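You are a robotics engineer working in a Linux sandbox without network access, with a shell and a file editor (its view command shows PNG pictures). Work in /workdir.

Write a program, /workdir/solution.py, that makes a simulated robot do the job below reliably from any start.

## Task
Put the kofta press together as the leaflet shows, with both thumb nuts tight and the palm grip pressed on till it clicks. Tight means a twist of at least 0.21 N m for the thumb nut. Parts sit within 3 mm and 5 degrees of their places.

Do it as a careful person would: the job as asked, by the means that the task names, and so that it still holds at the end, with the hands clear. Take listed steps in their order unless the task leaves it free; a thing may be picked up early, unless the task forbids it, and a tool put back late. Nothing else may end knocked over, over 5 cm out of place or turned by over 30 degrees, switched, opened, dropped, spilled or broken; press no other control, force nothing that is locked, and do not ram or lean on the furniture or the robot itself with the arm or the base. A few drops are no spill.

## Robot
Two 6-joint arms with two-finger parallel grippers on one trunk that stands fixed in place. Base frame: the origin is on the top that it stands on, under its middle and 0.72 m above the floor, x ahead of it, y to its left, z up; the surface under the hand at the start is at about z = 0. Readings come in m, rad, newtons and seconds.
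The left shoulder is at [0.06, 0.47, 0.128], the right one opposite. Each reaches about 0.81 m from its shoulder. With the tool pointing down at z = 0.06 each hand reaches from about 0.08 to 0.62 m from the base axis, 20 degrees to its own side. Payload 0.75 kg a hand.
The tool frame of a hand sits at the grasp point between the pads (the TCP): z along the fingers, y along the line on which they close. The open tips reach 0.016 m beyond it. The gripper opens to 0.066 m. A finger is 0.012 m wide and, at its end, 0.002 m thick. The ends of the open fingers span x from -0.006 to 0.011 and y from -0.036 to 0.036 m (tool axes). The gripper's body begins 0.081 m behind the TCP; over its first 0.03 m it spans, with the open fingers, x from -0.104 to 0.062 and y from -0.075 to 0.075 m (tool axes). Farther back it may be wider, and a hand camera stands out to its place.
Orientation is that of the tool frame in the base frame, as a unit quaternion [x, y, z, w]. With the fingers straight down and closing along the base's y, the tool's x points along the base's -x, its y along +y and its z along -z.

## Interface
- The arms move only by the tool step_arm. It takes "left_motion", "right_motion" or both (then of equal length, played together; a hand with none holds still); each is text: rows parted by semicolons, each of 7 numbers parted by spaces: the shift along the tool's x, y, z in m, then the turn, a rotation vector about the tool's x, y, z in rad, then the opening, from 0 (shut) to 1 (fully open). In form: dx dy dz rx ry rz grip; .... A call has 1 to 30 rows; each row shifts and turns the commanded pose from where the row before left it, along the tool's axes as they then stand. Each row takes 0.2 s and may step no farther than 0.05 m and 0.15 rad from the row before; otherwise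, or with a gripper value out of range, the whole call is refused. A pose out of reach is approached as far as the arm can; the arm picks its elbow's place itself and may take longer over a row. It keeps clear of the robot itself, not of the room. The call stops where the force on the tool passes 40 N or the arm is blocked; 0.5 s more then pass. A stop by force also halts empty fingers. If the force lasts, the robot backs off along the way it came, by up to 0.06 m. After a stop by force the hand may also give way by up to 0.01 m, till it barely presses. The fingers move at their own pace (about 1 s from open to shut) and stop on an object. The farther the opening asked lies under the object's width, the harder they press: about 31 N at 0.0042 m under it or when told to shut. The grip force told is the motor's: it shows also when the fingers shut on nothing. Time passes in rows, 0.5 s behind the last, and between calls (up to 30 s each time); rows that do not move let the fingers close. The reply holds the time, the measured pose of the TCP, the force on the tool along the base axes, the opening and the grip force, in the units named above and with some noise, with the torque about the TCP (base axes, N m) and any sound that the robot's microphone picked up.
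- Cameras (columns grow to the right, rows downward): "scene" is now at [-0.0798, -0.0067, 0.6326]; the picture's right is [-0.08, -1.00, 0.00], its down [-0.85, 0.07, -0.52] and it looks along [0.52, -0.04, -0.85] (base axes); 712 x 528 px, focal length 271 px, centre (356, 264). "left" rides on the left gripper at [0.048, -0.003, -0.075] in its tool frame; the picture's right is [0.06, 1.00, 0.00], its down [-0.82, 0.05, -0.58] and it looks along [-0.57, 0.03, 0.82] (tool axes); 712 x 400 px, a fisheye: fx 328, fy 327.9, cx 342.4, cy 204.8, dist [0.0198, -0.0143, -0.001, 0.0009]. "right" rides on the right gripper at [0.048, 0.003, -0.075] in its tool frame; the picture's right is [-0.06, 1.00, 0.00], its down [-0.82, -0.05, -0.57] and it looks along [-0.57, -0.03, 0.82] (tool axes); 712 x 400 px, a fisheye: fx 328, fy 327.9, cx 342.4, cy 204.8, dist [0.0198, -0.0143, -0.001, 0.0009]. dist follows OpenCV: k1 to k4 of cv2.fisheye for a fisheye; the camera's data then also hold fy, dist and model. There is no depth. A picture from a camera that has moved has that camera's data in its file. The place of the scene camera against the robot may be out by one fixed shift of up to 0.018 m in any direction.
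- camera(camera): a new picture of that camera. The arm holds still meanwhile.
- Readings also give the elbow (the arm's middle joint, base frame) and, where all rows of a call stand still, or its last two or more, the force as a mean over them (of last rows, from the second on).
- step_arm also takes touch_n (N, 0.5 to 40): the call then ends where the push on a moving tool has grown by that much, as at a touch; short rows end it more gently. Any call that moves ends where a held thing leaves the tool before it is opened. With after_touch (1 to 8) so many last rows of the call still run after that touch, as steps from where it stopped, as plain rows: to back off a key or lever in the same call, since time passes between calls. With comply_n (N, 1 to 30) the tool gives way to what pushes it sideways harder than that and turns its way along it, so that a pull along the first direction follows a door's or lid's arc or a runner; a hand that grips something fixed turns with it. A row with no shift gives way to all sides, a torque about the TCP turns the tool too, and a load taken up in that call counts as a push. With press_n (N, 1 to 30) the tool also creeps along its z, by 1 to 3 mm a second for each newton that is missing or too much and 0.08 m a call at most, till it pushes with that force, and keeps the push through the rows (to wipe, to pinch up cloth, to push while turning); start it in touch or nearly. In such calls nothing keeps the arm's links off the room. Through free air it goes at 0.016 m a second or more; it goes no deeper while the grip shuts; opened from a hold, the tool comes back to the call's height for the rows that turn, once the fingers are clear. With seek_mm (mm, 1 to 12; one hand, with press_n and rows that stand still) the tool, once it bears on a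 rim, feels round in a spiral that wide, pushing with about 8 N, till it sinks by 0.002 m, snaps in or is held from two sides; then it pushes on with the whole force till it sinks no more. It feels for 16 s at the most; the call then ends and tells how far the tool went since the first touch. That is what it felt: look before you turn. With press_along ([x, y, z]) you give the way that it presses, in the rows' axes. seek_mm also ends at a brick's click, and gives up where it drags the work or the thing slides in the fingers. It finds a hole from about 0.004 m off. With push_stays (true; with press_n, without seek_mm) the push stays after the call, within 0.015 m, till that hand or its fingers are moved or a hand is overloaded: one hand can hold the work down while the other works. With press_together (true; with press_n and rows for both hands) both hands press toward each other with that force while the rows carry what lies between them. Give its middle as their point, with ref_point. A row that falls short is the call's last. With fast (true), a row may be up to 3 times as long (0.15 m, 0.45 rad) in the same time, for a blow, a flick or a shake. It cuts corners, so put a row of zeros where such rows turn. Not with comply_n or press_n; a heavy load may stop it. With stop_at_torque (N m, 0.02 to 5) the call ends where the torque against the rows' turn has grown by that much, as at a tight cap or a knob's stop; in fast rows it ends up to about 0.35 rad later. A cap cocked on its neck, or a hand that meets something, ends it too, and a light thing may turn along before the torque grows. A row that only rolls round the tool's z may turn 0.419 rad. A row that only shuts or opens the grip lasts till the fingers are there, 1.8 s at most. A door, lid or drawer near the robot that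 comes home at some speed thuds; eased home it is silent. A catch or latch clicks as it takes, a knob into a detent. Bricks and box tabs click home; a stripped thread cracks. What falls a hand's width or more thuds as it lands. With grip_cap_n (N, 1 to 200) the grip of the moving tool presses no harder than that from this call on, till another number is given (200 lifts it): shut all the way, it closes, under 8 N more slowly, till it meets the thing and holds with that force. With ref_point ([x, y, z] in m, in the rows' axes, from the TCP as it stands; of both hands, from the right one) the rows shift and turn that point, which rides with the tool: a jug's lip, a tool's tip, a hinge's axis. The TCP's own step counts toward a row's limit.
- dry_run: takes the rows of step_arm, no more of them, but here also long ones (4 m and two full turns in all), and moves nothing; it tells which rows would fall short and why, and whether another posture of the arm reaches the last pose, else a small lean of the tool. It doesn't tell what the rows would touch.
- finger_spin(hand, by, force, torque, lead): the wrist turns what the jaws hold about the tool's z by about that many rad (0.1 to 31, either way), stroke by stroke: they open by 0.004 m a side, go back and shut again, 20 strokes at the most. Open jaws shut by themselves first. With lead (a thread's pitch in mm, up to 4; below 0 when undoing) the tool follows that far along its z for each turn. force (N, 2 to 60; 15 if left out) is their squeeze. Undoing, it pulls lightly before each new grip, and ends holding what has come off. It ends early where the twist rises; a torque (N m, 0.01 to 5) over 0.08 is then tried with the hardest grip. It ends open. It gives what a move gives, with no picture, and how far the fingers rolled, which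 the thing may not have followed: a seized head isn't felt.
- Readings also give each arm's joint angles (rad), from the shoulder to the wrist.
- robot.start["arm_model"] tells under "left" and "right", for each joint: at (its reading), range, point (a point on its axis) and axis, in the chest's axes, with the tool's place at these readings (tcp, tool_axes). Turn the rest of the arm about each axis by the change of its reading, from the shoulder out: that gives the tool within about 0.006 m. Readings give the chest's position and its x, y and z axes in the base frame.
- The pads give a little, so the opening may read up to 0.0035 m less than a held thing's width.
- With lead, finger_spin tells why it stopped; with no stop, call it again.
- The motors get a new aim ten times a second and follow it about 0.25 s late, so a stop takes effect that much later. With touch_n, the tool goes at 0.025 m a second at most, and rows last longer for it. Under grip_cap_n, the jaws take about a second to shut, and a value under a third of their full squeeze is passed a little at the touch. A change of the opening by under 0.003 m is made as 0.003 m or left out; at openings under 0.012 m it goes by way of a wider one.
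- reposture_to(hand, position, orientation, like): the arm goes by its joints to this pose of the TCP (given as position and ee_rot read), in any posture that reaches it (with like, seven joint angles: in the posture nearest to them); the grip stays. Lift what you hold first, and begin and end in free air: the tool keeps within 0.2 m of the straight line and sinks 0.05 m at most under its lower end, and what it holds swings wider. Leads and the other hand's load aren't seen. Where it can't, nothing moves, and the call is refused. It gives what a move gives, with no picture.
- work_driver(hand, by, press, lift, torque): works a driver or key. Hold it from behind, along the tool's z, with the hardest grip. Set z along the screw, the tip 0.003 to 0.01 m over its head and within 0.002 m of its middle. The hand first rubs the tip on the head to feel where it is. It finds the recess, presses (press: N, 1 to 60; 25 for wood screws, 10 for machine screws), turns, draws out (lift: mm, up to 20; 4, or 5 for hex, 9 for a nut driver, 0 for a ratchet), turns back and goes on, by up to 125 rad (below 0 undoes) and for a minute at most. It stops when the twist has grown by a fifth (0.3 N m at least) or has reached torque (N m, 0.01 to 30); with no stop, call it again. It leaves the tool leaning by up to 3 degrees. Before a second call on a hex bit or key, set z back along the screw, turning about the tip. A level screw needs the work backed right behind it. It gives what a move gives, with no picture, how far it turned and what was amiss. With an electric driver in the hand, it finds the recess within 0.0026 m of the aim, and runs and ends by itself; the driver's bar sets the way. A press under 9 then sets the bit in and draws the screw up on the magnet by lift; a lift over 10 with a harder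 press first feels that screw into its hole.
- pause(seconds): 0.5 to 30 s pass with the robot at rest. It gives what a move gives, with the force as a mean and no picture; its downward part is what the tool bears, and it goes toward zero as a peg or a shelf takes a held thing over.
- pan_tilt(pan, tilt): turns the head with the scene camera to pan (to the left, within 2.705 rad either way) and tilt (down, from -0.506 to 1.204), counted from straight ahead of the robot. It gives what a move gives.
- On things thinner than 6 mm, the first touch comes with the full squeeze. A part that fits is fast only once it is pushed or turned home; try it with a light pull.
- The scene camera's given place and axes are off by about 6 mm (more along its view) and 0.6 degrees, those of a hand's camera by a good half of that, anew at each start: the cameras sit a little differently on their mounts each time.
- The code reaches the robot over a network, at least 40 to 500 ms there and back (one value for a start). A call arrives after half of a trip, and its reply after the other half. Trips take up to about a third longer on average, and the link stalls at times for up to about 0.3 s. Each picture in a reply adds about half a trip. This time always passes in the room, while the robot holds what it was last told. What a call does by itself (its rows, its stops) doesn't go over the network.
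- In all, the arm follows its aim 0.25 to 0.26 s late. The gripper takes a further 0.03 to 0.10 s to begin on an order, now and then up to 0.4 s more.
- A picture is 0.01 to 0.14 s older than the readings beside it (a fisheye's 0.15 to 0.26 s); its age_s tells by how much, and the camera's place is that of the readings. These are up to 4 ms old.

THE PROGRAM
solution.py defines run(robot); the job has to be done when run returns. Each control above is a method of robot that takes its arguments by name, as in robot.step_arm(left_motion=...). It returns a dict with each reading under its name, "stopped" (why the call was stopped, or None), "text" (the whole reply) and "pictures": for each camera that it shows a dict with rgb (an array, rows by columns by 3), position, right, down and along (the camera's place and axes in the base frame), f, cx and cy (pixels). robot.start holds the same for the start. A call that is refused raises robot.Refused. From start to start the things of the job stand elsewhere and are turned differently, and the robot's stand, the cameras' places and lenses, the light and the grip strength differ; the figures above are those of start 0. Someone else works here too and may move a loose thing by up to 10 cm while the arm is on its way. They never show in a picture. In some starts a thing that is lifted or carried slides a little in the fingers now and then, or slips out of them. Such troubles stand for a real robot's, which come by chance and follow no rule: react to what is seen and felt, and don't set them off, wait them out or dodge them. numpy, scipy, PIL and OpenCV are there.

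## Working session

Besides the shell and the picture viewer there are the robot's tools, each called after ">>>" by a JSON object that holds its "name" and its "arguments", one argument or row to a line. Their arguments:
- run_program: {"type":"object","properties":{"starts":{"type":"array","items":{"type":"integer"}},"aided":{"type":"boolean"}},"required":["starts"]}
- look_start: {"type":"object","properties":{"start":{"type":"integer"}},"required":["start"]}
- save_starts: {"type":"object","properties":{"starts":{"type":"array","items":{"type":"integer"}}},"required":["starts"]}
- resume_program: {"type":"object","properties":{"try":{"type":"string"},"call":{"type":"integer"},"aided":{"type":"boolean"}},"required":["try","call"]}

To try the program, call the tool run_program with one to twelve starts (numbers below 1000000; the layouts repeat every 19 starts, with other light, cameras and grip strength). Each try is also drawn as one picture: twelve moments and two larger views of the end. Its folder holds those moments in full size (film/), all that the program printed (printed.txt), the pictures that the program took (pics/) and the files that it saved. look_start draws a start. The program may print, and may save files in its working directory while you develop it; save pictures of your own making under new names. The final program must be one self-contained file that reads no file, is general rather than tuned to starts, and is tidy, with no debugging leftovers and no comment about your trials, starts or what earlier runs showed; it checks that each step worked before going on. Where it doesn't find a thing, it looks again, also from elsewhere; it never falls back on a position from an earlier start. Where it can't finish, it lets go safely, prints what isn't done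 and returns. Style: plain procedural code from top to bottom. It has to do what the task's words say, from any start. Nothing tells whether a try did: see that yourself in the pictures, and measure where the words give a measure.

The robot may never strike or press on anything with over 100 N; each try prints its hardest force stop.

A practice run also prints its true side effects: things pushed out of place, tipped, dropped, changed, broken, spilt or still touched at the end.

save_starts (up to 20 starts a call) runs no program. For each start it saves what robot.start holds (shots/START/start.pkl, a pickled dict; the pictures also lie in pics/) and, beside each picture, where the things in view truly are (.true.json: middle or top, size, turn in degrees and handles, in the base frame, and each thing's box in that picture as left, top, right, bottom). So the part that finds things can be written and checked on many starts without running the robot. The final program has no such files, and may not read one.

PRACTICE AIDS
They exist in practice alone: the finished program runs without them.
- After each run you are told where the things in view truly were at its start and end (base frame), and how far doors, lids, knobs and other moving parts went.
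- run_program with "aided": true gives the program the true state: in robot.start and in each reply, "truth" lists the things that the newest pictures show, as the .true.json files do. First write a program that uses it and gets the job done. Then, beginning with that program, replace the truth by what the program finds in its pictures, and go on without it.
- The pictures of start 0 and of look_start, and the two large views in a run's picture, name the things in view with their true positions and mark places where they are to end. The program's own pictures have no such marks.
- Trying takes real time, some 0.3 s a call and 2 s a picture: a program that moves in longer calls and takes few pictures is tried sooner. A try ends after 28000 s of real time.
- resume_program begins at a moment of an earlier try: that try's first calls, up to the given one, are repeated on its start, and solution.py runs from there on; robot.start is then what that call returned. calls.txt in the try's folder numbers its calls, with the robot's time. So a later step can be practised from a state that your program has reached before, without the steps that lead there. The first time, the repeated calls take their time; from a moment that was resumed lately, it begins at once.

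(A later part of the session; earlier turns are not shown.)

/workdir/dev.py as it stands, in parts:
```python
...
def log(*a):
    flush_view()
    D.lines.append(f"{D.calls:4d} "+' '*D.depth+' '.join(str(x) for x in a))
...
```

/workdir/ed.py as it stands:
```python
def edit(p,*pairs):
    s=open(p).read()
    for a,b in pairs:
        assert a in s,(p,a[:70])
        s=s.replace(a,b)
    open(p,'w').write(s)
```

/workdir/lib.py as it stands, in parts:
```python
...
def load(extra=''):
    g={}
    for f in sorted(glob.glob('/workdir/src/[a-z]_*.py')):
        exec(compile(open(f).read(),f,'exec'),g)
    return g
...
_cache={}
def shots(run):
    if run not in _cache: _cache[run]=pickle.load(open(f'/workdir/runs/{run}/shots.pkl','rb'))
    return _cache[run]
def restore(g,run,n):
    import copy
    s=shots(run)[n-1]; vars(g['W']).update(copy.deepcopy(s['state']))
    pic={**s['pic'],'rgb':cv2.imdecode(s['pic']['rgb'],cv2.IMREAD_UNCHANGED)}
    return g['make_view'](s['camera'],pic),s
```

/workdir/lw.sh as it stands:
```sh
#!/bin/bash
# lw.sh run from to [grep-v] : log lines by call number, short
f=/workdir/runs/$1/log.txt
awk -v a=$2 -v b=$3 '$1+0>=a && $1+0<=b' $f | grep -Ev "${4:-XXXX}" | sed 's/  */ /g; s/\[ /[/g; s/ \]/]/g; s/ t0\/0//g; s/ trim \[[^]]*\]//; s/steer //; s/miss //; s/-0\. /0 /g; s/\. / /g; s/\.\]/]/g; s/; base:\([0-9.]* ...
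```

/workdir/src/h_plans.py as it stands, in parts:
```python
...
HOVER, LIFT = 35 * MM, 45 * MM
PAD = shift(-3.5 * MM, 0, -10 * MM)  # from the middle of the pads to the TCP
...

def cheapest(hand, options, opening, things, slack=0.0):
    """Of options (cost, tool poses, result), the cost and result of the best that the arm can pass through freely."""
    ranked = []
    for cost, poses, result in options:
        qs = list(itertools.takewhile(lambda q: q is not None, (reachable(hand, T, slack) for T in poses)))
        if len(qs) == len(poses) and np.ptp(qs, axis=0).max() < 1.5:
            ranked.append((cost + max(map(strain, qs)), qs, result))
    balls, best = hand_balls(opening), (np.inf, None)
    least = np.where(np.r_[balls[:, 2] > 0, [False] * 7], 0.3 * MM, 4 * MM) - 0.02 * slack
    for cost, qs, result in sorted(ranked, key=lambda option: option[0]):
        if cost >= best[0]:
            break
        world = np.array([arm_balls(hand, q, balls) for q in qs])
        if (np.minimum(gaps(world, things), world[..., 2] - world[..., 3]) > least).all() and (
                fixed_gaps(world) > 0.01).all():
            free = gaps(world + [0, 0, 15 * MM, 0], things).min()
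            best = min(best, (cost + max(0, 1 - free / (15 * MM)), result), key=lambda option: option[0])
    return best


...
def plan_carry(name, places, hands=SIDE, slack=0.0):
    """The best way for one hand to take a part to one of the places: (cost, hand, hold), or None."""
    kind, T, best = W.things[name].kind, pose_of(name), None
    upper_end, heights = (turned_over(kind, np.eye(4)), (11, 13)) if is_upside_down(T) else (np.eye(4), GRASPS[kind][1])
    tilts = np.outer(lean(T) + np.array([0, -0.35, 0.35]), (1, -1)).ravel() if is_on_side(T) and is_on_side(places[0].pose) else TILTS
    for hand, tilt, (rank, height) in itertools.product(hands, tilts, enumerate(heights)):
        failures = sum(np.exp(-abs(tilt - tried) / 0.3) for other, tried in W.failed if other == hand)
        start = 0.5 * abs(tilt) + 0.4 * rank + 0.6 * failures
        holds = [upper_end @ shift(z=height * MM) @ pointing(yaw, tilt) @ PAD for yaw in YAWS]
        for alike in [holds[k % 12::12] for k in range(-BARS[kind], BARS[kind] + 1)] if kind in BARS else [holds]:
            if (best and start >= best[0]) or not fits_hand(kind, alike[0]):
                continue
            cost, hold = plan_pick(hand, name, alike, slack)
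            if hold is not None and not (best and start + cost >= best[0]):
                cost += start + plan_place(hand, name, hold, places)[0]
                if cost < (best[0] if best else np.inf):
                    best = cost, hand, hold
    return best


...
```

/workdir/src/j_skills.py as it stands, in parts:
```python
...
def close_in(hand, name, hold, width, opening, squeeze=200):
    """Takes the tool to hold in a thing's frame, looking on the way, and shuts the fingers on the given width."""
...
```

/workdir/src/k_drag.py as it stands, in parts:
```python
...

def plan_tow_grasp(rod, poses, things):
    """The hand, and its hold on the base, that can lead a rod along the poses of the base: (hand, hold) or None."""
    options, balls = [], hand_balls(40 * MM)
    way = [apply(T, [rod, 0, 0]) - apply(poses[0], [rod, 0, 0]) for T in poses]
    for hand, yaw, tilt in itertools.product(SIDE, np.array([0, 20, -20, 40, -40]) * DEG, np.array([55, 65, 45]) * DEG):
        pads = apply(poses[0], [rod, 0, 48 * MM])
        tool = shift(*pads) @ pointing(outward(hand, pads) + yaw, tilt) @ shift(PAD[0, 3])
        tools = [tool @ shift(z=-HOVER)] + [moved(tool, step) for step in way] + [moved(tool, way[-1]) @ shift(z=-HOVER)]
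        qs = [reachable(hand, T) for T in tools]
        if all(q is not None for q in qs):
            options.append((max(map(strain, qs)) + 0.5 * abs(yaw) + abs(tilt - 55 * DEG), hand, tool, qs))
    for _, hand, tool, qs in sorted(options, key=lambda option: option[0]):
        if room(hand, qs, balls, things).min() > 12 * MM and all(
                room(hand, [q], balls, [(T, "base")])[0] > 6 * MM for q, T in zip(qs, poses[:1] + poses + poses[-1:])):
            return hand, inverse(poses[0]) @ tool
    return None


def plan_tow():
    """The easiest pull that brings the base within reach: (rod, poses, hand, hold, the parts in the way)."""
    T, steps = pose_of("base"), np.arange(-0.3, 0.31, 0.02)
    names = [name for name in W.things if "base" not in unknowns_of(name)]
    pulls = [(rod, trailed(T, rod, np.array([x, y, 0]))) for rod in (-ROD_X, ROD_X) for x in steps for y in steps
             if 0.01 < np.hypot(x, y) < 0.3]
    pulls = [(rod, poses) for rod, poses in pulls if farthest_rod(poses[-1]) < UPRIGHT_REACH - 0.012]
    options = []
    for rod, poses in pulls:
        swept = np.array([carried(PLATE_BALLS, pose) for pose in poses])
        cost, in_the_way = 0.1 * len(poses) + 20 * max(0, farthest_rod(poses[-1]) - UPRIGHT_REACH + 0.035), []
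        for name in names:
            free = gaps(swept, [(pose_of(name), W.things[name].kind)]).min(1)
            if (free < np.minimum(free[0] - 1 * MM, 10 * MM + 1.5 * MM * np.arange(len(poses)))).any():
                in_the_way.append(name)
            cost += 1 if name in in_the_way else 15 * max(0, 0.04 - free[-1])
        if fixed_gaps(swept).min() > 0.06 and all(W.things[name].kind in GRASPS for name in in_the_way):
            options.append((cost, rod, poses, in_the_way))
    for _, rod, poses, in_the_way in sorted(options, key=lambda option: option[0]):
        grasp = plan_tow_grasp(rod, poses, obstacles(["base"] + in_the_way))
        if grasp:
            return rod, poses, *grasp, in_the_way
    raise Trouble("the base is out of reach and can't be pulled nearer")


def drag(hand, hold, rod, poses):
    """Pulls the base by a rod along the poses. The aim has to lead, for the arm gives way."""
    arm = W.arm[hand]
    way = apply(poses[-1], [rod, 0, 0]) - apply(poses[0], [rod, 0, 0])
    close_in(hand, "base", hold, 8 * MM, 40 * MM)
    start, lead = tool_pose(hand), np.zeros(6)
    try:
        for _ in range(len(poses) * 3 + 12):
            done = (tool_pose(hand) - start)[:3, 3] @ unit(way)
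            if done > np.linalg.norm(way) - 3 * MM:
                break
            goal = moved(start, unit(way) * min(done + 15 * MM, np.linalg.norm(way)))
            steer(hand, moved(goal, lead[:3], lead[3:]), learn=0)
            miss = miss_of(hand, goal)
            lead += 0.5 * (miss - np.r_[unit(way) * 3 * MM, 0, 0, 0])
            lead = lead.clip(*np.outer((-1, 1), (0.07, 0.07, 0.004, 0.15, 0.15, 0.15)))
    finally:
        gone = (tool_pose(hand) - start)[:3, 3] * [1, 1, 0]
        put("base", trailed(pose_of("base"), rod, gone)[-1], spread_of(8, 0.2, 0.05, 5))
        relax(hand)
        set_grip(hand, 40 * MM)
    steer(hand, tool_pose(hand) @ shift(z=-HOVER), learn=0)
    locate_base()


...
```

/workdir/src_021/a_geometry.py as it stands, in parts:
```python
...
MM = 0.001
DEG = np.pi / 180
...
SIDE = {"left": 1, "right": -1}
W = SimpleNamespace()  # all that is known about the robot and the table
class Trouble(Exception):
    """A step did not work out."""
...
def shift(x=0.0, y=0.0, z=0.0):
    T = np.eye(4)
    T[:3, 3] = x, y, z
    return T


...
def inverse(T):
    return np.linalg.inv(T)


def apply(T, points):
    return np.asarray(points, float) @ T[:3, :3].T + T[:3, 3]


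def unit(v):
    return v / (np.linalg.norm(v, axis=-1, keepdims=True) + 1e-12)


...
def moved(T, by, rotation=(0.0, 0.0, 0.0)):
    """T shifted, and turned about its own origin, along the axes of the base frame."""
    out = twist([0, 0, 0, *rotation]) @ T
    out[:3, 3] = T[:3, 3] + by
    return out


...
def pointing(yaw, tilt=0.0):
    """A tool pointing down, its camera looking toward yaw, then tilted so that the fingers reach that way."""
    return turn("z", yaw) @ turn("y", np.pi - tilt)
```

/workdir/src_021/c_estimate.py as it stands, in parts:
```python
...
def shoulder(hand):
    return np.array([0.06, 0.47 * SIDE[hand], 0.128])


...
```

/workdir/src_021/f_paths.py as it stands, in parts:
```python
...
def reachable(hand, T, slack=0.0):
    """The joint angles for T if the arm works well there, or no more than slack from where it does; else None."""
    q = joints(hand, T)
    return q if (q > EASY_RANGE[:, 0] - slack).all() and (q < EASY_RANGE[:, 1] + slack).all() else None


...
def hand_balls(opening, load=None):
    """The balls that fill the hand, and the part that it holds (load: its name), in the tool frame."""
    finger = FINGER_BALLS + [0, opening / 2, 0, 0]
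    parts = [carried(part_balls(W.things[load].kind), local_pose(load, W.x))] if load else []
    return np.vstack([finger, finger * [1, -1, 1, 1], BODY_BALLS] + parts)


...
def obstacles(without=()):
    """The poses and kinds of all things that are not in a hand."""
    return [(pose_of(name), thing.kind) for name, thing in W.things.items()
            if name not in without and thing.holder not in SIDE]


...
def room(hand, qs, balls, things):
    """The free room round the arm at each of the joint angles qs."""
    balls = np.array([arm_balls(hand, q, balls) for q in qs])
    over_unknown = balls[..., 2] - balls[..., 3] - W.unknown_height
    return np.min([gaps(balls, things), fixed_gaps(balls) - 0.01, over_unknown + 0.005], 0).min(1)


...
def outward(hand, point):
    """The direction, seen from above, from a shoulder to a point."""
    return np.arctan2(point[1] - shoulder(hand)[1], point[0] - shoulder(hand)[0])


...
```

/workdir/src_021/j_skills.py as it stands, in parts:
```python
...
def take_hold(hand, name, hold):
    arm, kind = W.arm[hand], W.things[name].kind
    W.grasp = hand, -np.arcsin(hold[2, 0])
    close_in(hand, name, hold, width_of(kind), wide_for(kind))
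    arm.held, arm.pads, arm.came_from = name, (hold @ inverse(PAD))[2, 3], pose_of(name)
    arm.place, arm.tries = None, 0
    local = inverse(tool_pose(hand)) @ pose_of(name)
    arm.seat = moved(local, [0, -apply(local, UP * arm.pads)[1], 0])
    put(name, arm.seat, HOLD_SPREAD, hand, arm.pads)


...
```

```bash
cd /workdir && ./lw.sh 022_start1 57 120 XXX 130; echo; ./lw.sh 022_start10 69 130 XXX 130
```

```text
 57 pic 22 left yoke:0.87 e[-5 -2 0];
 57 ASSEMBLE cup
 57 TOW 0.062 4 left []
 57 DRAG left
 58 travel left [452.8 -126 70.6] tilt 55 [2.1 1.5 3.3]
 59 pic 23 left base:0.83 e[-6 -2 0];
 60 z=64.9 [-0.3 -0.6 0.8 -0.2 -0.4 0.2] F [-4 6 1]
 61 z=60.9 [-0.1 0.5 0.9 -0.1 -0.3 -0.1] F [-5 7 1]
 62 pic 24 left base:0.80 e[-6 -2 0];
 63 z=58.6 [-0.6 -0.4 0.5 -0.1 0.3 -0.1] F [-5 8 1]
 64 z=52.8 [1.4 0.3 0.2 0 0 0.4] F [-6 8 0]
 65 z=50.5 [1.2 0.9 -0.3 -0.1 0 0.5] F [-7 8 1]
 66 grip 0 -> 5.5 33.0N
 67 z=51.2 [-13.6 -6.6 -0.1 0.3 0.6 -1.1] F [12 -14 -2]
 68 z=51.1 [-18.8 -9.3 -0.3 0.6 1 -1.5] F [11 -12 -3]
 69 z=51.0 [-23.5 -13.1 -0.1 -0.1 0.8 -1.8] F [5 0 -4]
 70 z=51.0 [-28.6 -16.4 0.1 0 0.9 -2.3] F [5 2 5]
 71 z=51.1 [-33.7 -19.6 0.1 -0.4 0.8 -2.4] F [0 7 -2]
 72 z=51.2 [-38.9 -22.6 0.2 -0.6 0.9 -3] F [6 3 4]
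 73 z=51.3 [-44.1 -25.6 0.2 -0.7 0.9 -3.5] F [10 -2 2]
 74 z=51.3 [-49.3 -28.7 0.2 -0.6 0.9 -4] F [10 -1 0]
 75 z=51.3 [-54.5 -31.7 0.3 -0.7 0.9 -4.3] F [8 2 0]
 76 z=51.4 [-59.7 -34 0.1 -0.7 0.9 -4.7] F [5 8 2]
 77 z=51.3 [-65.3 -36.8 0.2 -0.5 0.9 -5.4] F [7 6 2]
 78 z=51.3 [-70.5 -39.4 0.1 -0.6 1.2 -5.7] F [8 7 1]
 79 z=51.3 [-74.2 -41.5 0 -0.9 1.2 -5.9] F [8 6 2]
 80 z=51.2 [-80.4 -44.5 -0.1 -1 1.4 -6.7] F [8 10 2]
 81 z=51.1 [-81.2 -44.4 -0.2 -1.1 1.4 -6.5] F [3 17 3]
 82 z=51.0 [-83.8 -45.8 0 -1.2 1.4 -6.7] F [1 18 3]
 83 z=51.1 [-83.8 -45.7 0.1 -0.8 1.6 -6.5] F [7 13 3]
 84 >> step_arm ['stopped in row 2 (left hand): the arm was blocked; the commanded pose is now the measured one']
 86 grip 40 -> 40.0 0.0N
 86 TROUBLE the left arm was stopped: stopped in row 2 (left hand): the arm was blocked; the commanded pose is now the measured on
 86 TROUBLE the left arm was stopped: stopped in row 2 (left hand): the arm was blocked; the commanded pose is now the measured on
 86 RECOVER 
 88 z=91.9 [-0.4 -0.8 6.2 -0.2 0 -0.1] F [2 -1 -3]
 89 REVIEW_TABLE 
 91 travel left [270 560 340] tilt 10 [7 -4.8 6.7]
 92 pic 25 scene base:0.84 e[-6 -4 0];
 92 ASSEMBLE cup
 92 TOW 0.062 3 left []
 92 DRAG left
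 94 travel left [446.9 -131.2 70.6] tilt 55 [4.1 2.7 -1]
 95 pic 26 left base:0.84 e[-6 -3 0];
 96 z=64.9 [1.4 -0.3 1.3 0 -0.2 0] F [-4 7 1]
 97 z=60.8 [0.7 0.5 0 -0.1 0 0.1] F [-5 8 1]
 98 pic 27 left base:0.79 e[-6 -3 0];
 99 z=58.6 [0.2 0.9 -0.6 0 0 0.1] F [-5 7 1]
 100 z=52.8 [0.8 -0.4 -0.3 -0.1 0 -0] F [-5 8 0]
 101 z=50.5 [0.2 0.2 0.1 -0.1 0 -0] F [-6 7 1]
 102 grip 0 -> 5.5 33.3N
 103 z=51.2 [-12.3 -7.9 0.7 -0.3 0 -1.1] F [-7 15 4]
 104 z=51.6 [-18.1 -10.9 0.9 -0.3 0.2 -1.6] F [3 0 3]
 105 z=51.8 [-23.7 -13.8 1.2 -0.1 0.5 -1.9] F [6 -2 2]
 106 z=52.1 [-29.2 -16.9 1.4 -0.1 0.6 -2.3] F [4 1 -4]
 107 z=52.4 [-34.4 -20.3 1.7 -0.4 0.6 -2.7] F [2 8 -4]
 108 z=52.6 [-39.6 -23.3 1.9 -0.5 0.6 -2.9] F [3 7 2]
 109 z=52.9 [-45.2 -26.5 2.1 -0.6 0.5 -3.8] F [3 5 1]
 110 z=53.1 [-50.5 -29.4 2.4 -0.7 0.7 -4] F [5 7 1]
 111 z=53.4 [-55.9 -32.5 2.6 -0.8 0.8 -4.9] F [3 11 0]
 112 z=53.6 [-61.3 -35.4 2.7 -1 1.1 -4.9] F [2 13 2]
 113 z=53.8 [-66.9 -37.7 2.8 -0.9 1.3 -5.3] F [1 15 0]
 114 z=53.9 [-72.3 -39.9 2.9 -0.9 1.2 -5.8] F [3 14 -1]
 115 z=54.0 [-78.1 -42.4 3 -0.8 1.4 -6.2] F [12 2 0]
 116 z=54.1 [-83.3 -45.3 3.2 -1 1.4 -6.7] F [5 14 -1]
 117 z=54.3 [-82.1 -45 3.4 -0.9 1.3 -6.6] F [3 17 0]
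 118 z=54.4 [-82.2 -44.6 3.5 -1 1.5 -6.6] F [5 15 -1]
 119 z=54.6 [-80.4 -42.8 4 -0.9 1.4 -6.3] F [6 12 -1]
 120 z=54.9 [-82.1 -43.6 4.3 -0.9 1.3 -6.1] F [6 13 0]

 69 pic 25 left base:0.92 e[-2 -2 0]; sleeve 2:0.00 e[-7 -5 0]; sleeve 2:0.75 e[0 -2 0];
 69 ASSEMBLE cup
 69 TOW -0.062 5 left []
 69 DRAG left
 71 travel left [302 -126.3 70.8] tilt 55 [-2.3 -1.1 2.7]
 72 pic 26 left base:0.72 e[-2 -2 0];
 73 z=65.1 [1.3 1.9 0.2 -0.3 0.1 0.2] F [-3 6 1]
 74 z=61.1 [-1 0.5 -0.8 -0.1 0.3 -0] F [-2 4 2]
 75 pic 27 left base:0.72 e[-2 -2 0];
 76 z=58.8 [1.1 0.1 0.4 -0.1 -0.1 -0.2] F [-1 6 1]
 77 z=53.0 [-0.4 -0.6 0.3 -0.2 -0.2 -0.2] F [-2 6 1]
 78 z=50.8 [-0.1 0 -0.1 0.1 0.4 0.1] F [-1 6 2]
 79 grip 0 -> 5.5 30.9N
 80 z=51.3 [-12.8 -8 0 -0.5 0.2 -1.4] F [-5 19 6]
 81 z=51.3 [-18.7 -10.1 0 -0.8 0.4 -2] F [-4 20 6]
 82 z=51.3 [-24.1 -12.2 0.1 -1 0.4 -2.6] F [-2 15 3]
 83 z=51.4 [-30.1 -14.2 0.1 -1 0.5 -3.1] F [-1 14 4]
 84 z=51.4 [-35.8 -15.1 0.1 -0.6 0.6 -3.5] F [4 9 2]
 85 z=51.4 [-42.1 -16.9 0.1 -0.7 0.5 -3.9] F [5 8 -1]
 86 z=51.4 [-48.2 -18.7 0 -0.5 0.8 -4.5] F [7 4 -2]
 87 z=51.4 [-54 -20.3 0 -0.8 1 -4.7] F [8 7 0]
 88 z=51.4 [-60.1 -22.2 -0.1 -0.8 1.2 -5.2] F [6 10 1]
 89 z=51.3 [-66.1 -23.8 -0.2 -0.9 1.1 -5.7] F [10 6 -2]
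 90 z=51.2 [-72.2 -25.7 -0.4 -0.8 1.1 -6.5] F [8 10 0]
 91 z=51.1 [-78.2 -27.4 -0.6 -0.8 1.3 -7] F [9 10 2]
 92 z=50.9 [-81 -27.7 -0.6 -0.9 1.6 -7] F [12 8 4]
 93 z=50.9 [-84 -30.3 -0.6 -1.5 1.6 -7.6] F [8 21 6]
 94 z=50.8 [-82.2 -28.8 0.2 -1.3 1.7 -7.3] F [7 19 6]
 95 z=51.2 [-84.2 -29.7 0.4 -1.3 1.2 -7.4] F [8 21 5]
 96 z=51.5 [-84.9 -29.7 0.8 -1.3 1.3 -7.4] F [8 19 6]
 97 z=51.8 [-83.3 -28.3 1.5 -1.3 1.2 -7.3] F [8 18 4]
 98 >> step_arm ['stopped in row 2 (left hand): the arm was blocked; the commanded pose is now the measured one']
 100 grip 40 -> 39.7 0.0N
 100 TROUBLE the left arm was stopped: stopped in row 2 (left hand): the arm was blocked; the commanded pose is now the measured o
 100 TROUBLE the left arm was stopped: stopped in row 2 (left hand): the arm was blocked; the commanded pose is now the measured o
 100 RECOVER 
 102 z=88.7 [2.2 1.9 6.5 -0.3 -0.6 0.7] F [1 0 -4]
 103 REVIEW_TABLE 
 106 travel left [270 560 340] tilt 10 [-0.2 -3.3 5.7]
 107 pic 28 scene base:0.82 e[-1 -3 0];
 107 ASSEMBLE cup
 107 TOW -0.062 4 left []
 107 DRAG left
 110 travel left [291.7 -138.7 70.8] tilt 55 [2.5 1.3 -5]
 111 pic 29 left base:0.72 e[-1 -3 0];
 112 z=65.1 [0.3 -0.4 -1.9 0.2 0 -0.1] F [-2 6 2]
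 113 z=61.1 [0.9 1 0.5 0 -0.1 -0.1] F [-2 6 2]
 114 pic 30 left base:0.70 e[-1 -3 0];
 115 z=58.8 [1 0 0.4 0.3 0 0.1] F [-1 4 2]
 116 z=53.1 [-0.3 0.7 1 -0.1 -0.2 0.2] F [-2 6 1]
 117 z=50.8 [1.6 -0.5 0.3 -0.1 -0.1 0.5] F [-1 5 1]
 118 grip 0 -> 6.7 31.0N
 119 z=50.9 [-13.1 -7.8 0.4 -0.8 0.2 -1.8] F [-5 21 5]
 120 z=51.1 [-19 -9.9 0.6 -1.2 0.5 -2.1] F [-1 14 7]
 121 z=51.3 [-25.5 -11.6 0.7 -0.8 0.2 -2.7] F [0 12 1]
 122 z=51.5 [-31.9 -13.6 0.8 -0.8 0.5 -3.1] F [1 10 1]
 123 z=51.6 [-38.5 -15.8 0.8 -0.8 0.7 -3.5] F [4 10 -1]
 124 z=51.6 [-44.8 -17.7 0.8 -0.9 0.7 -4] F [6 9 -2]
 125 z=51.7 [-51.1 -19.9 0.8 -1 0.9 -4.6] F [6 9 -1]
 126 z=51.7 [-57.3 -22 0.9 -1.4 0.7 -5.1] F [7 12 1]
 127 z=51.7 [-63.3 -23.2 0.6 -1.1 0.8 -6.1] F [6 12 1]
 128 z=51.6 [-70 -25.3 0.3 -1 1 -6.7] F [5 16 2]
 129 z=51.4 [-76.5 -27.1 0.2 -1.5 1.5 -6.9] F [10 13 2]
 130 z=51.2 [-79.9 -27.2 0.4 -0.8 1.1 -7.1] F [11 9 1]
```

```bash
cd /workdir && cat a.txt; cat > t29.py <<'E'
import glob,re,numpy as np,os
for f in sorted(glob.glob('runs/0[12]*_start*/log.txt')):
    L=open(f).read().split('\n')
    for i,l in enumerate(L):
        m=re.search(r'DRAG (\w+)',l)
        if not m: continue
        hand=m.group(1); misses=[]; on=False; pos=None; end=''
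        for k in L[i+1:i+120]:
            t=re.search(r'travel '+hand+r' \[([^]]*)\]',k)
            if t and not on: pos=np.array(t.group(1).split(),float)/1000
            if 'grip 0' in k: on=True
            elif 'grip 40' in k: break
            elif on and 'steer' in k: misses.append(np.array(re.search(r'miss \[([^]]*)\]',k).group(1).split(),float))
            if 'blocked' in k: end='blocked'
        if not misses or pos is None: continue
        M=np.array(misses); u=M[0,:2]/np.linalg.norm(M[0,:2]); r=pos[:2]-[0.06,0.47 if hand=='left' else -0.47]
        print(f[5:-8],hand,'dist %.2f lever %.2f radial %.2f'%(np.linalg.norm(r),abs(r[0]*u[1]-r[1]*u[0]),r@u/np.linalg.norm(r)),'steps',len(M),'max lead %.0f'%np.hypot(M[:,0],M[:,1]).max(),re.search(r'TOW \S+ (\d+)',L[i-1]).group(1) if 'TOW' in L[i-1] else '',end)
E
python t29.py
```

```text
013_start4 right dist 0.61 lever 0.60 radial 0.09 steps 17 max lead 71  
018_start0 right dist 0.58 lever 0.56 radial 0.23 steps 15 max lead 76 4 
018_start5 right dist 0.58 lever 0.58 radial -0.01 steps 13 max lead 52 7 
021_start0 right dist 0.57 lever 0.56 radial 0.23 steps 15 max lead 70 4 
021_start1 left dist 0.71 lever 0.71 radial -0.14 steps 24 max lead 97 4 
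021_start14 left dist 0.57 lever 0.53 radial -0.38 steps 16 max lead 38 7 
021_start4 right dist 0.61 lever 0.10 radial -0.99 steps 15 max lead 20 14 
021_start4 left dist 0.54 lever 0.52 radial 0.26 steps 8 max lead 27 5 
021_start5 right dist 0.58 lever 0.58 radial -0.06 steps 13 max lead 58 7 
021_start6 left dist 0.67 lever 0.64 radial -0.30 steps 20 max lead 54 13 
021_start8 right dist 0.52 lever 0.51 radial -0.21 steps 25 max lead 54 13 
022_start1 left dist 0.71 lever 0.71 radial -0.13 steps 17 max lead 95 4 blocked
022_start1 left dist 0.71 lever 0.71 radial -0.00 steps 20 max lead 95 3 
022_start10 left dist 0.64 lever 0.63 radial 0.17 steps 18 max lead 90 5 blocked
022_start10 left dist 0.65 lever 0.64 radial 0.17 steps 23 max lead 90 4 
022_start11 right dist 0.44 lever 0.44 radial -0.08 steps 7 max lead 25 5 
022_start15 left dist 0.45 lever 0.41 radial 0.43 steps 9 max lead 42 4 
022_start18 right dist 0.59 lever 0.38 radial -0.77 steps 28 max lead 24 16 
022_start5 right dist 0.58 lever 0.58 radial -0.11 steps 13 max lead 50 7 
022_start6 left dist 0.68 lever 0.61 radial -0.45 steps 22 max lead 63 13 
```

```bash
cd /workdir && cat a.txt; python - <<'E'
from ed import edit
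edit('src/k_drag.py',
('''def plan_tow_grasp(rod, poses, things):
    """The hand, and its hold on the base, that can lead a rod along the poses of the base: (hand, hold) or None."""
    options, balls = [], hand_balls(40 * MM)
    way = [apply(T, [rod, 0, 0]) - apply(poses[0], [rod, 0, 0]) for T in poses]
    for hand, yaw, tilt in itertools.product(SIDE, np.array([0, 20, -20, 40, -40]) * DEG, np.array([55, 65, 45]) * DEG):
        pads = apply(poses[0], [rod, 0, 48 * MM])
        tool = shift(*pads) @ pointing(outward(hand, pads) + yaw, tilt) @ shift(PAD[0, 3])
        tools = [tool @ shift(z=-HOVER)] + [moved(tool, step) for step in way] + [moved(tool, way[-1]) @ shift(z=-HOVER)]
        qs = [reachable(hand, T) for T in tools]
        if all(q is not None for q in qs):
            options.append((max(map(strain, qs)) + 0.5 * abs(yaw) + abs(tilt - 55 * DEG), hand, tool, qs))
    for _, hand, tool, qs in sorted(options, key=lambda option: option[0]):
        if room(hand, qs, balls, things).min() > 12 * MM and all(
                room(hand, [q], balls, [(T, "base")])[0] > 6 * MM for q, T in zip(qs, poses[:1] + poses + poses[-1:])):
            return hand, inverse(poses[0]) @ tool
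    return None
''','''def plan_tow_grasp(rod, poses, things, most):
    """The best way, at a cost under most, to lead a rod along the poses of the base: (cost, hand, hold), or None.

    An arm is weak across its own length, the more so the farther it reaches.
    """
    options, balls, pads = [], hand_balls(40 * MM), apply(poses[0], [rod, 0, 48 * MM])
    way = [apply(T, [rod, 0, 0]) - apply(poses[0], [rod, 0, 0]) for T in poses]
    for hand, yaw, tilt in itertools.product(SIDE, np.array([0, 20, -20, 40, -40]) * DEG, np.array([55, 65, 45]) * DEG):
        lever = abs(np.cross(pads - shoulder(hand), unit(way[-1]))[2])
        cost = 12 * max(0, lever - 0.5) + 0.5 * abs(yaw) + abs(tilt - 55 * DEG) + doubt_of(hand, tilt)
        if cost < most:
            tool = shift(*pads) @ pointing(outward(hand, pads) + yaw, tilt) @ shift(PAD[0, 3])
            tools = [moved(tool, step) for step in way]
            qs = [reachable(hand, T) for T in (tools[0] @ shift(z=-HOVER), *tools, tools[-1] @ shift(z=-HOVER))]
            if all(q is not None for q in qs):
                options.append((cost + max(map(strain, qs)), hand, tool, qs))
    for cost, hand, tool, qs in sorted(options, key=lambda option: option[0]):
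        if cost < most and room(hand, qs, balls, things).min() > 12 * MM and all(
                room(hand, [q], balls, [(T, "base")])[0] > 6 * MM for q, T in zip(qs, poses[:1] + poses + poses[-1:])):
            return cost, hand, inverse(poses[0]) @ tool
    return None
'''),
('''    for _, rod, poses, in_the_way in sorted(options, key=lambda option: option[0]):
        grasp = plan_tow_grasp(rod, poses, obstacles(["base"] + in_the_way))
        if grasp:
            return rod, poses, *grasp, in_the_way
    raise Trouble("the base is out of reach and can't be pulled nearer")
''','''    least, best = np.inf, None
    for cost, rod, poses, in_the_way in sorted(options, key=lambda option: option[0]):
        grasp = cost < least and plan_tow_grasp(rod, poses, obstacles(["base"] + in_the_way), least - cost)
        if grasp:
            least, best = cost + grasp[0] - 0.3, (rod, poses, *grasp[1:], in_the_way)
    if best is None:
        raise Trouble("the base is out of reach and can't be pulled nearer")
    return best
'''),
('''    close_in(hand, "base", hold, 8 * MM, 40 * MM)
''','''    W.grasp = hand, -np.arcsin(hold[2, 0])
    close_in(hand, "base", hold, 8 * MM, 40 * MM)
'''))
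edit('src/h_plans.py',
('''def cheapest(''','''def doubt_of(hand, tilt):
    """The cost of a grasp for being like those that have failed at this step."""
    return 0.6 * sum(np.exp(-abs(tilt - tried) / 0.3) for other, tried in W.failed if other == hand)


def cheapest('''),
('''        failures = sum(np.exp(-abs(tilt - tried) / 0.3) for other, tried in W.failed if other == hand)
        start = 0.5 * abs(tilt) + 0.4 * rank + 0.6 * failures
''','''        start = 0.5 * abs(tilt) + 0.4 * rank + doubt_of(hand, tilt)
'''))
E
cat > t30.py <<'E'
import sys,glob,re,time,numpy as np,os
from lib import *
import lib
g=load(); W=g['W']; globals().update({k:v for k,v in g.items() if k[0]!='_'})
for run in sys.argv[1:]:
    L=open(f'runs/{run}/log.txt').read().split('\n'); n=0
    for l in L:
        m=re.search(r'pic (\d+)',l)
        if m: n=int(m.group(1))
        if 'TOW' in l:
            lib._cache.clear(); v,s=restore(g,run,n); W.fitted=[]; W.unknown_height=0; t=time.process_time()
            rod,poses,hand,hold,way=plan_tow(); p=apply(poses[0],[rod,0,0]); u=unit(apply(poses[-1],[rod,0,0])-p); r=(p-shoulder(hand))*[1,1,0]
            print(run,l.split('TOW')[1],'->',rod,len(poses),hand,way,'dist %.2f lever %.2f radial %.2f tilt %.0f'%(np.linalg.norm(r),abs(np.cross(r,u)[2]),unit(r)@u,-np.arcsin(hold[2,0])/DEG),'cpu %.1f'%(time.process_time()-t),flush=True)
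            break
E
export OMP_NUM_THREADS=1; python t30.py 022_start1 022_start10 022_start11 022_start15 022_start18 022_start5 022_start6 021_start0 021_start14 021_start4 021_start8
```

```text
022_start1  0.062 4 left [] -> 0.062 4 right [] dist 0.52 lever 0.11 radial -0.98 tilt 55 cpu 1.5
022_start10  -0.062 5 left [] -> -0.062 5 right [] dist 0.42 lever 0.13 radial -0.95 tilt 55 cpu 2.9
022_start11  -0.062 5 right [] -> -0.062 5 right [] dist 0.46 lever 0.45 radial 0.17 tilt 55 cpu 2.6
022_start15  0.062 4 left [] -> 0.062 4 left [] dist 0.47 lever 0.40 radial 0.52 tilt 55 cpu 3.7
022_start18  -0.062 16 right ['nut 2'] -> -0.062 16 right ['nut 2'] dist 0.61 lever 0.29 radial -0.88 tilt 55 cpu 0.5
022_start5  -0.062 7 right [] -> -0.062 7 left [] dist 0.59 lever 0.07 radial -0.99 tilt 55 cpu 1.7
022_start6  0.062 13 left ['grip', 'sleeve'] -> 0.062 13 left ['grip', 'sleeve'] dist 0.70 lever 0.23 radial -0.94 tilt 55 cpu 0.7
021_start0  -0.062 4 right [] -> -0.062 4 left [] dist 0.53 lever 0.09 radial -0.99 tilt 55 cpu 1.8
021_start14  -0.062 7 left [] -> -0.062 7 left [] dist 0.59 lever 0.49 radial -0.55 tilt 55 cpu 2.0
021_start4  -0.062 14 right ['piston'] -> -0.062 14 right ['piston'] dist 0.63 lever 0.11 radial -0.98 tilt 55 cpu 2.4
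021_start8  -0.062 13 right [] -> -0.062 13 right [] dist 0.54 lever 0.48 radial -0.46 tilt 55 cpu 2.9
```

```bash
cd /workdir && sleep 60; cat a.txt; ./lw.sh 022_start10 195 222 steer 190; echo; ./lw.sh 022_start10 535 556 steer 190; echo;  ./lw.sh 022_start17 104 128 steer 190
```

```text
 195 pic 42 right sleeve:0.83 e[0 -5 0];
 198 pic 43 right sleeve:0.81 e[0 -5 0];
 202 grip 0 -> 17.8 31.3N
 204 pic 44 right sleeve:0.90 e[-1 -5 0] t1/1 L[3 0 2.1 0 0.1 -0];
 204 SET_DOWN right
 206 travel right [269.1 -192.8 267.7] tilt 50 [-0.2 -0.2 3.3]
 207 pic 45 right sleeve:0.89 e[-1 -3 1] t1/0 L[0.1 -0.1 -0.3 0 0.5 -0.2];
 207 TROUBLE the base is not where it was
 207 TROUBLE the base is not where it was
 207 RECOVER 
 210 grip 0 -> 17.6 30.6N
 210 PUT_ASIDE right
 211 pic 46 right sleeve:0.84 e[-1 -3 0] t1/0 L[0 0 0.2 0 0.4 -0.1];
 213 pic 47 right sleeve:0.86 e[0 -3 0] t1/0 L[0 -0.1 0 0 0.2 -0.1];
 213 SET_DOWN right
 215 travel right [102.2 -136.3 74.8] tilt 50 [-2.8 -1.6 3.7]
 216 pic 48 right sleeve:0.94 e[-1 -3 -2] t1/1 L[0 0 0.7 0 -0.2 0]; base:0.89
 219 pic 49 right sleeve:0.92 e[-1 -3 -1] L[0 0 0.7 0 -0.2 0]; base:0.91
 220 LOWER right

 536 pic 108 right piston:0.67 e[-1 -4 0];
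 540 grip 0 -> 8.6 30.9N
 542 pic 109 right piston:0.69 e[-1 -5 1] L[0.1 -0.1 -0.2 0 0 -0];
 542 SET_DOWN right
 544 travel right [309.3 -143.9 282.8] tilt 20 [0.5 1.1 0.8]
 545 pic 110 right piston:0.75 e[-1 -3 0] t1/1 L[0.2 -0.2 -0.2 0.1 0.1 -0.1];
 545 TROUBLE the base is not where it was
 545 TROUBLE the base is not where it was
 545 RECOVER 
 548 grip 0 -> 8.6 31.2N
 548 PUT_ASIDE right
 549 pic 111 right piston:0.74 e[-1 -2 0] t1/1 L[0.2 -0.2 -0.2 0.1 0 -0.1];
 551 pic 112 right piston:0.71 e[-2 -3 0] t1/1 L[0.2 -0.2 -0.2 0 0.1 -0.1];
 551 SET_DOWN right
 553 travel right [160.5 -97.9 125] tilt 21 [-1.7 -1 2.8]
 554 pic 113 right piston:0.79 e[-1 -2 0] t1/0 L[0.1 -0.2 -0.3 0 0 -0.1]; base:0.75

 105 pic 34 right sleeve:0.85 e[-3 5 0];
 109 grip 0 -> 18.7 33.4N
 111 pic 35 right sleeve:0.92 e[-3 5 0] t1/1 L[0.1 0.1 -0.1 0 0.2 0.2];
 111 SET_DOWN right
 113 travel right [254.7 89.6 263.8] tilt 50 [-2.4 0.4 -0.1]
 114 pic 36 right sleeve:0.90 e[-7 -1 0] t1/0 L[-0.1 0.1 0.1 0 -0.4 -0.1];
 114 TROUBLE the base is not where it was
 114 TROUBLE the base is not where it was
 114 RECOVER 
 117 grip 0 -> 18.7 33.2N
 117 PUT_ASIDE right
 118 pic 37 right sleeve:0.94 e[-7 -1 0] L[-0.1 0.1 0 0 -0.4 0];
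 120 pic 38 right sleeve:0.92 e[-8 -1 0] L[-0.1 0.1 0.1 0 -0.4 -0];
 120 SET_DOWN right
 121 travel right [102.2 -136 70.9] tilt 50 [-0.5 -1.8 3.1]
 122 pic 39 right sleeve:0.95 e[-2 -4 -3] t1/1 L[0 0.1 0.6 0 -0.3 0.2];
 125 pic 40 right sleeve:0.94 e[-1 -4 -3] t1/1 L[0 0.1 0.7 0 -0.3 0.3];
 126 LOWER right
```

```bash
cd /workdir && cat sh.py; python sh.py 022_start10 45 110 && cp v/a.png v/b.png && python sh.py 022_start17 36 && python - <<'E'
import cv2,numpy as np
a=cv2.imread('/workdir/v/a.png'); b=cv2.imread('/workdir/v/b.png')
a=np.pad(a,((0,0),(0,b.shape[1]-a.shape[1]),(0,0))) if a.shape[1]<b.shape[1] else a
cv2.imwrite('/workdir/v/a.png',np.vstack([b,a[:,:b.shape[1]]]))
E
python - <<'E'
import pickle,numpy as np
for run,ns in (('022_start10',(44,45,48,109,110,113)),('022_start17',(35,36,40,41,42))):
    S=pickle.load(open(f'/workdir/runs/{run}/shots.pkl','rb'))
    for n in ns:
        print(run,n,[(np.round(t['centre'],3),t['yaw']) for t in S[n-1]['truth'] if t['name']=='press base'])
E
ps aux | grep t25 | head -2
```

```text
"""sh.py run n1 n2 ... : sheet of overlay pictures (turned upright)"""
import sys,glob,cv2,vis
d=f'/workdir/runs/{sys.argv[1]}'
ns=[a for a in sys.argv[2:] if a.isdigit()]
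ims=[cv2.imread(f'{d}/o{int(n):03d}.jpg') for n in ns]
if 'c' in sys.argv: ims=[i[:330,170:520] for i in ims]
vis.grid(ims,min(len(ims),4 if 'c' in sys.argv else 2),'/workdir/v/a.png')
022_start10 44 [(array([ 0.309, -0.142,  0.096]), 47.0)]
022_start10 45 [(array([ 0.309, -0.142,  0.096]), 47.0)]
022_start10 48 [(array([ 0.309, -0.142,  0.096]), 47.0)]
022_start10 109 [(array([ 0.309, -0.142,  0.096]), 47.0)]
022_start10 110 [(array([ 0.309, -0.142,  0.096]), 47.0)]
022_start10 113 [(array([ 0.309, -0.142,  0.096]), 47.0)]
022_start17 35 [(array([0.322, 0.093, 0.096]), -2.0)]
022_start17 36 [(array([0.322, 0.093, 0.096]), -2.0)]
022_start17 40 [(array([0.322, 0.093, 0.096]), -2.0)]
022_start17 41 [(array([0.322, 0.093, 0.096]), -2.0)]
022_start17 42 [(array([0.322, 0.093, 0.096]), -2.0)]
agent     8231  0.0  0.0   7696  3200 ?        S    14:53   0:00 timeout 500 python t25.py 0
```

View /workdir/v/a.png

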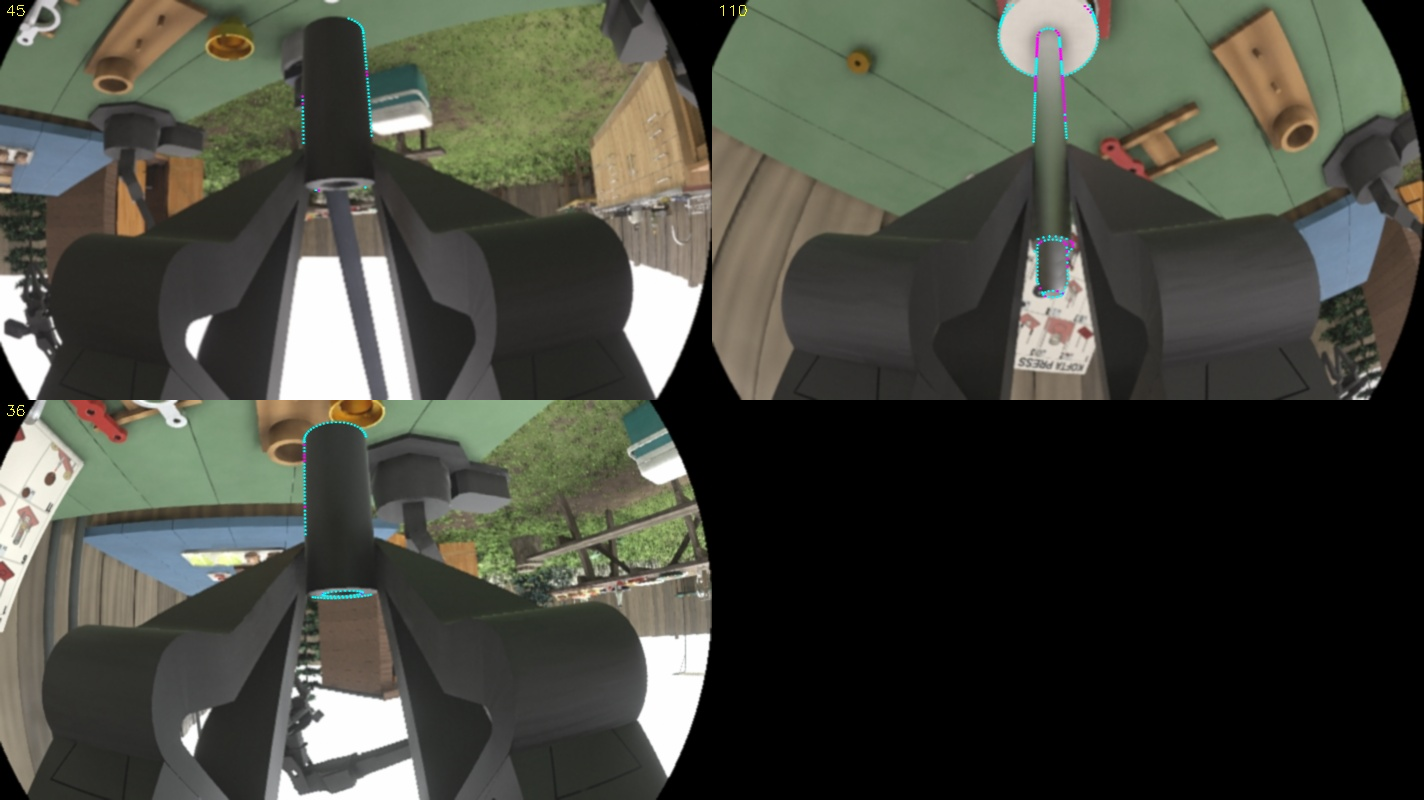

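```bash
cd /workdir && cat a.txt; cat > t31.py <<'E'
import sys,glob,re,numpy as np,os,collections
from lib import *
import lib
g=load(); W=g['W']; globals().update({k:v for k,v in g.items() if k[0]!='_'})
R=collections.defaultdict(list)
for d in sorted(glob.glob('runs/02[12]_start*')):
    run=os.path.basename(d)
    if not os.path.exists(d+'/log.txt'): continue
    L=open(d+'/log.txt').read().split('\n'); lib._cache.clear(); S=shots(run)
    for i,l in enumerate(L[:-3]):
        if 'SET_DOWN' in l and 'travel' in L[i+1]:
            k=next(x for x in L[i+2:i+5] if ' pic ' in x); n=int(re.search(r'pic (\d+)',k).group(1)); s=S[n-1]
            arm=s['state']['arm'][s['camera']]
            if not getattr(arm,'place',None) or not arm.place.holder: continue
            m=re.search(r'base:(\S+)',k); a=np.degrees(np.arccos(-np.array(s['pic']['along'])[2])); x=arm.read[2,0]
            R[arm.held.split()[0]].append((round(np.degrees(np.arcsin(x))/5)*5,int(100*float(m.group(1))) if m else 0))
for k,v in R.items():
    by=collections.defaultdict(list)
    for t,s in v: by[t].append(s)
    print(k,'; '.join(f"{t}: n{len(s)} min{min(s)} zeros{s.count(0)}" for t,s in sorted(by.items())))
E
OMP_NUM_THREADS=1 python t31.py
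```

```text
Traceback (most recent call last):
  File "/workdir/t31.py", line 16, in <module>
    R[arm.held.split()[0]].append((round(np.degrees(np.arcsin(x))/5)*5,int(100*float(m.group(1))) if m else 0))
                                                                               ~~~~~^^^^^^^^^^^^
ValueError: could not convert string to float: '0.67;'
```

```bash
cd /workdir && sed -i 's/base:(\\S+)/base:([0-9.]+)/' t31.py && OMP_NUM_THREADS=1 python t31.py; cat a.txt
```

```text
cup -55: n2 min67 zeros0; -5: n1 min80 zeros0; 0: n12 min72 zeros0; 5: n2 min83 zeros0; 40: n7 min94 zeros0
sleeve -60: n2 min72 zeros0; -55: n1 min71 zeros0; -50: n6 min0 zeros3; -30: n23 min67 zeros0; -25: n2 min78 zeros0; -20: n1 min79 zeros0; 45: n2 min74 zeros0; 50: n12 min70 zeros0; 55: n2 min75 zeros0
cradle -10: n2 min81 zeros0; 0: n20 min64 zeros0; 5: n2 min78 zeros0
nozzle -65: n1 min68 zeros0; -40: n2 min68 zeros0; -35: n1 min76 zeros0; -10: n3 min79 zeros0; 0: n7 min75 zeros0; 5: n2 min72 zeros0; 40: n1 min97 zeros0; 45: n4 min86 zeros0; 50: n2 min88 zeros0
barrel -20: n5 min92 zeros0; -15: n1 min94 zeros0; -10: n4 min82 zeros0; 0: n5 min68 zeros0; 5: n2 min81 zeros0; 20: n1 min76 zeros0; 40: n1 min70 zeros0; 50: n4 min81 zeros0
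piston -20: n4 min0 zeros1; -10: n1 min83 zeros0; -5: n3 min74 zeros0; 0: n6 min73 zeros0; 10: n2 min87 zeros0; 20: n1 min88 zeros0; 40: n1 min79 zeros0; 45: n1 min76 zeros0; 50: n5 min74 zeros0
guide -50: n3 min76 zeros0; -45: n2 min70 zeros0; -40: n1 min78 zeros0; -30: n1 min0 zeros1; -20: n1 min92 zeros0; -10: n3 min80 zeros0; 0: n7 min69 zeros0; 10: n1 min84 zeros0; 20: n3 min71 zeros0; 40: n2 min82 zeros0
yoke -40: n1 min84 zeros0; -10: n2 min89 zeros0; 0: n9 min76 zeros0; 10: n3 min86 zeros0; 40: n1 min94 zeros0; 45: n2 min95 zeros0; 50: n5 min90 zeros0
nut -50: n2 min76 zeros0; -40: n4 min80 zeros0; -35: n1 min61 zeros0; -30: n3 min78 zeros0; -20: n7 min77 zeros0; -10: n5 min83 zeros0; -5: n2 min83 zeros0; 0: n11 min60 zeros0; 5: n3 min77 zeros0; 15: n1 min81 zeros0; 20: n2 min87 zeros0; 40: n1 min87 zeros0
grip -35: n2 min0 zeros1; -30: n3 min0 zeros1; -10: n3 min74 zeros0; 0: n3 min76 zeros0; 10: n1 min87 zeros0; 40: n1 min93 zeros0; 50: n1 min78 zeros0
90
far upright [86 74 79 79 83 79 82 76 85 80 76 80 81 81 82 79]
  margin 48 [ 2  4  5  6  7  9  9  9 10 11 11 11 12 14 16 19]
  margin 82 [13 14 17 18 19 20 21 22 22 23 23 25 27 30 31 33]
  margin 180 [18 19 19 19 20 21 22 22 23 24 24 25 25 32 34 36]
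near upright [84 67 82 84 86 20 80 82 80 80 75 77 80 70 64 68]
  margin 48 [-15  -3   0   4   7   9  13  14  16  19  31  33  34  38  43  43]
  margin 82 [ 1 18 19 22 25 28 30 33 33 35 38 38 39 41 43 43]
  margin 180 [19 20 20 22 24 24 26 36 37 37 38 40 41 44 44 44]
```

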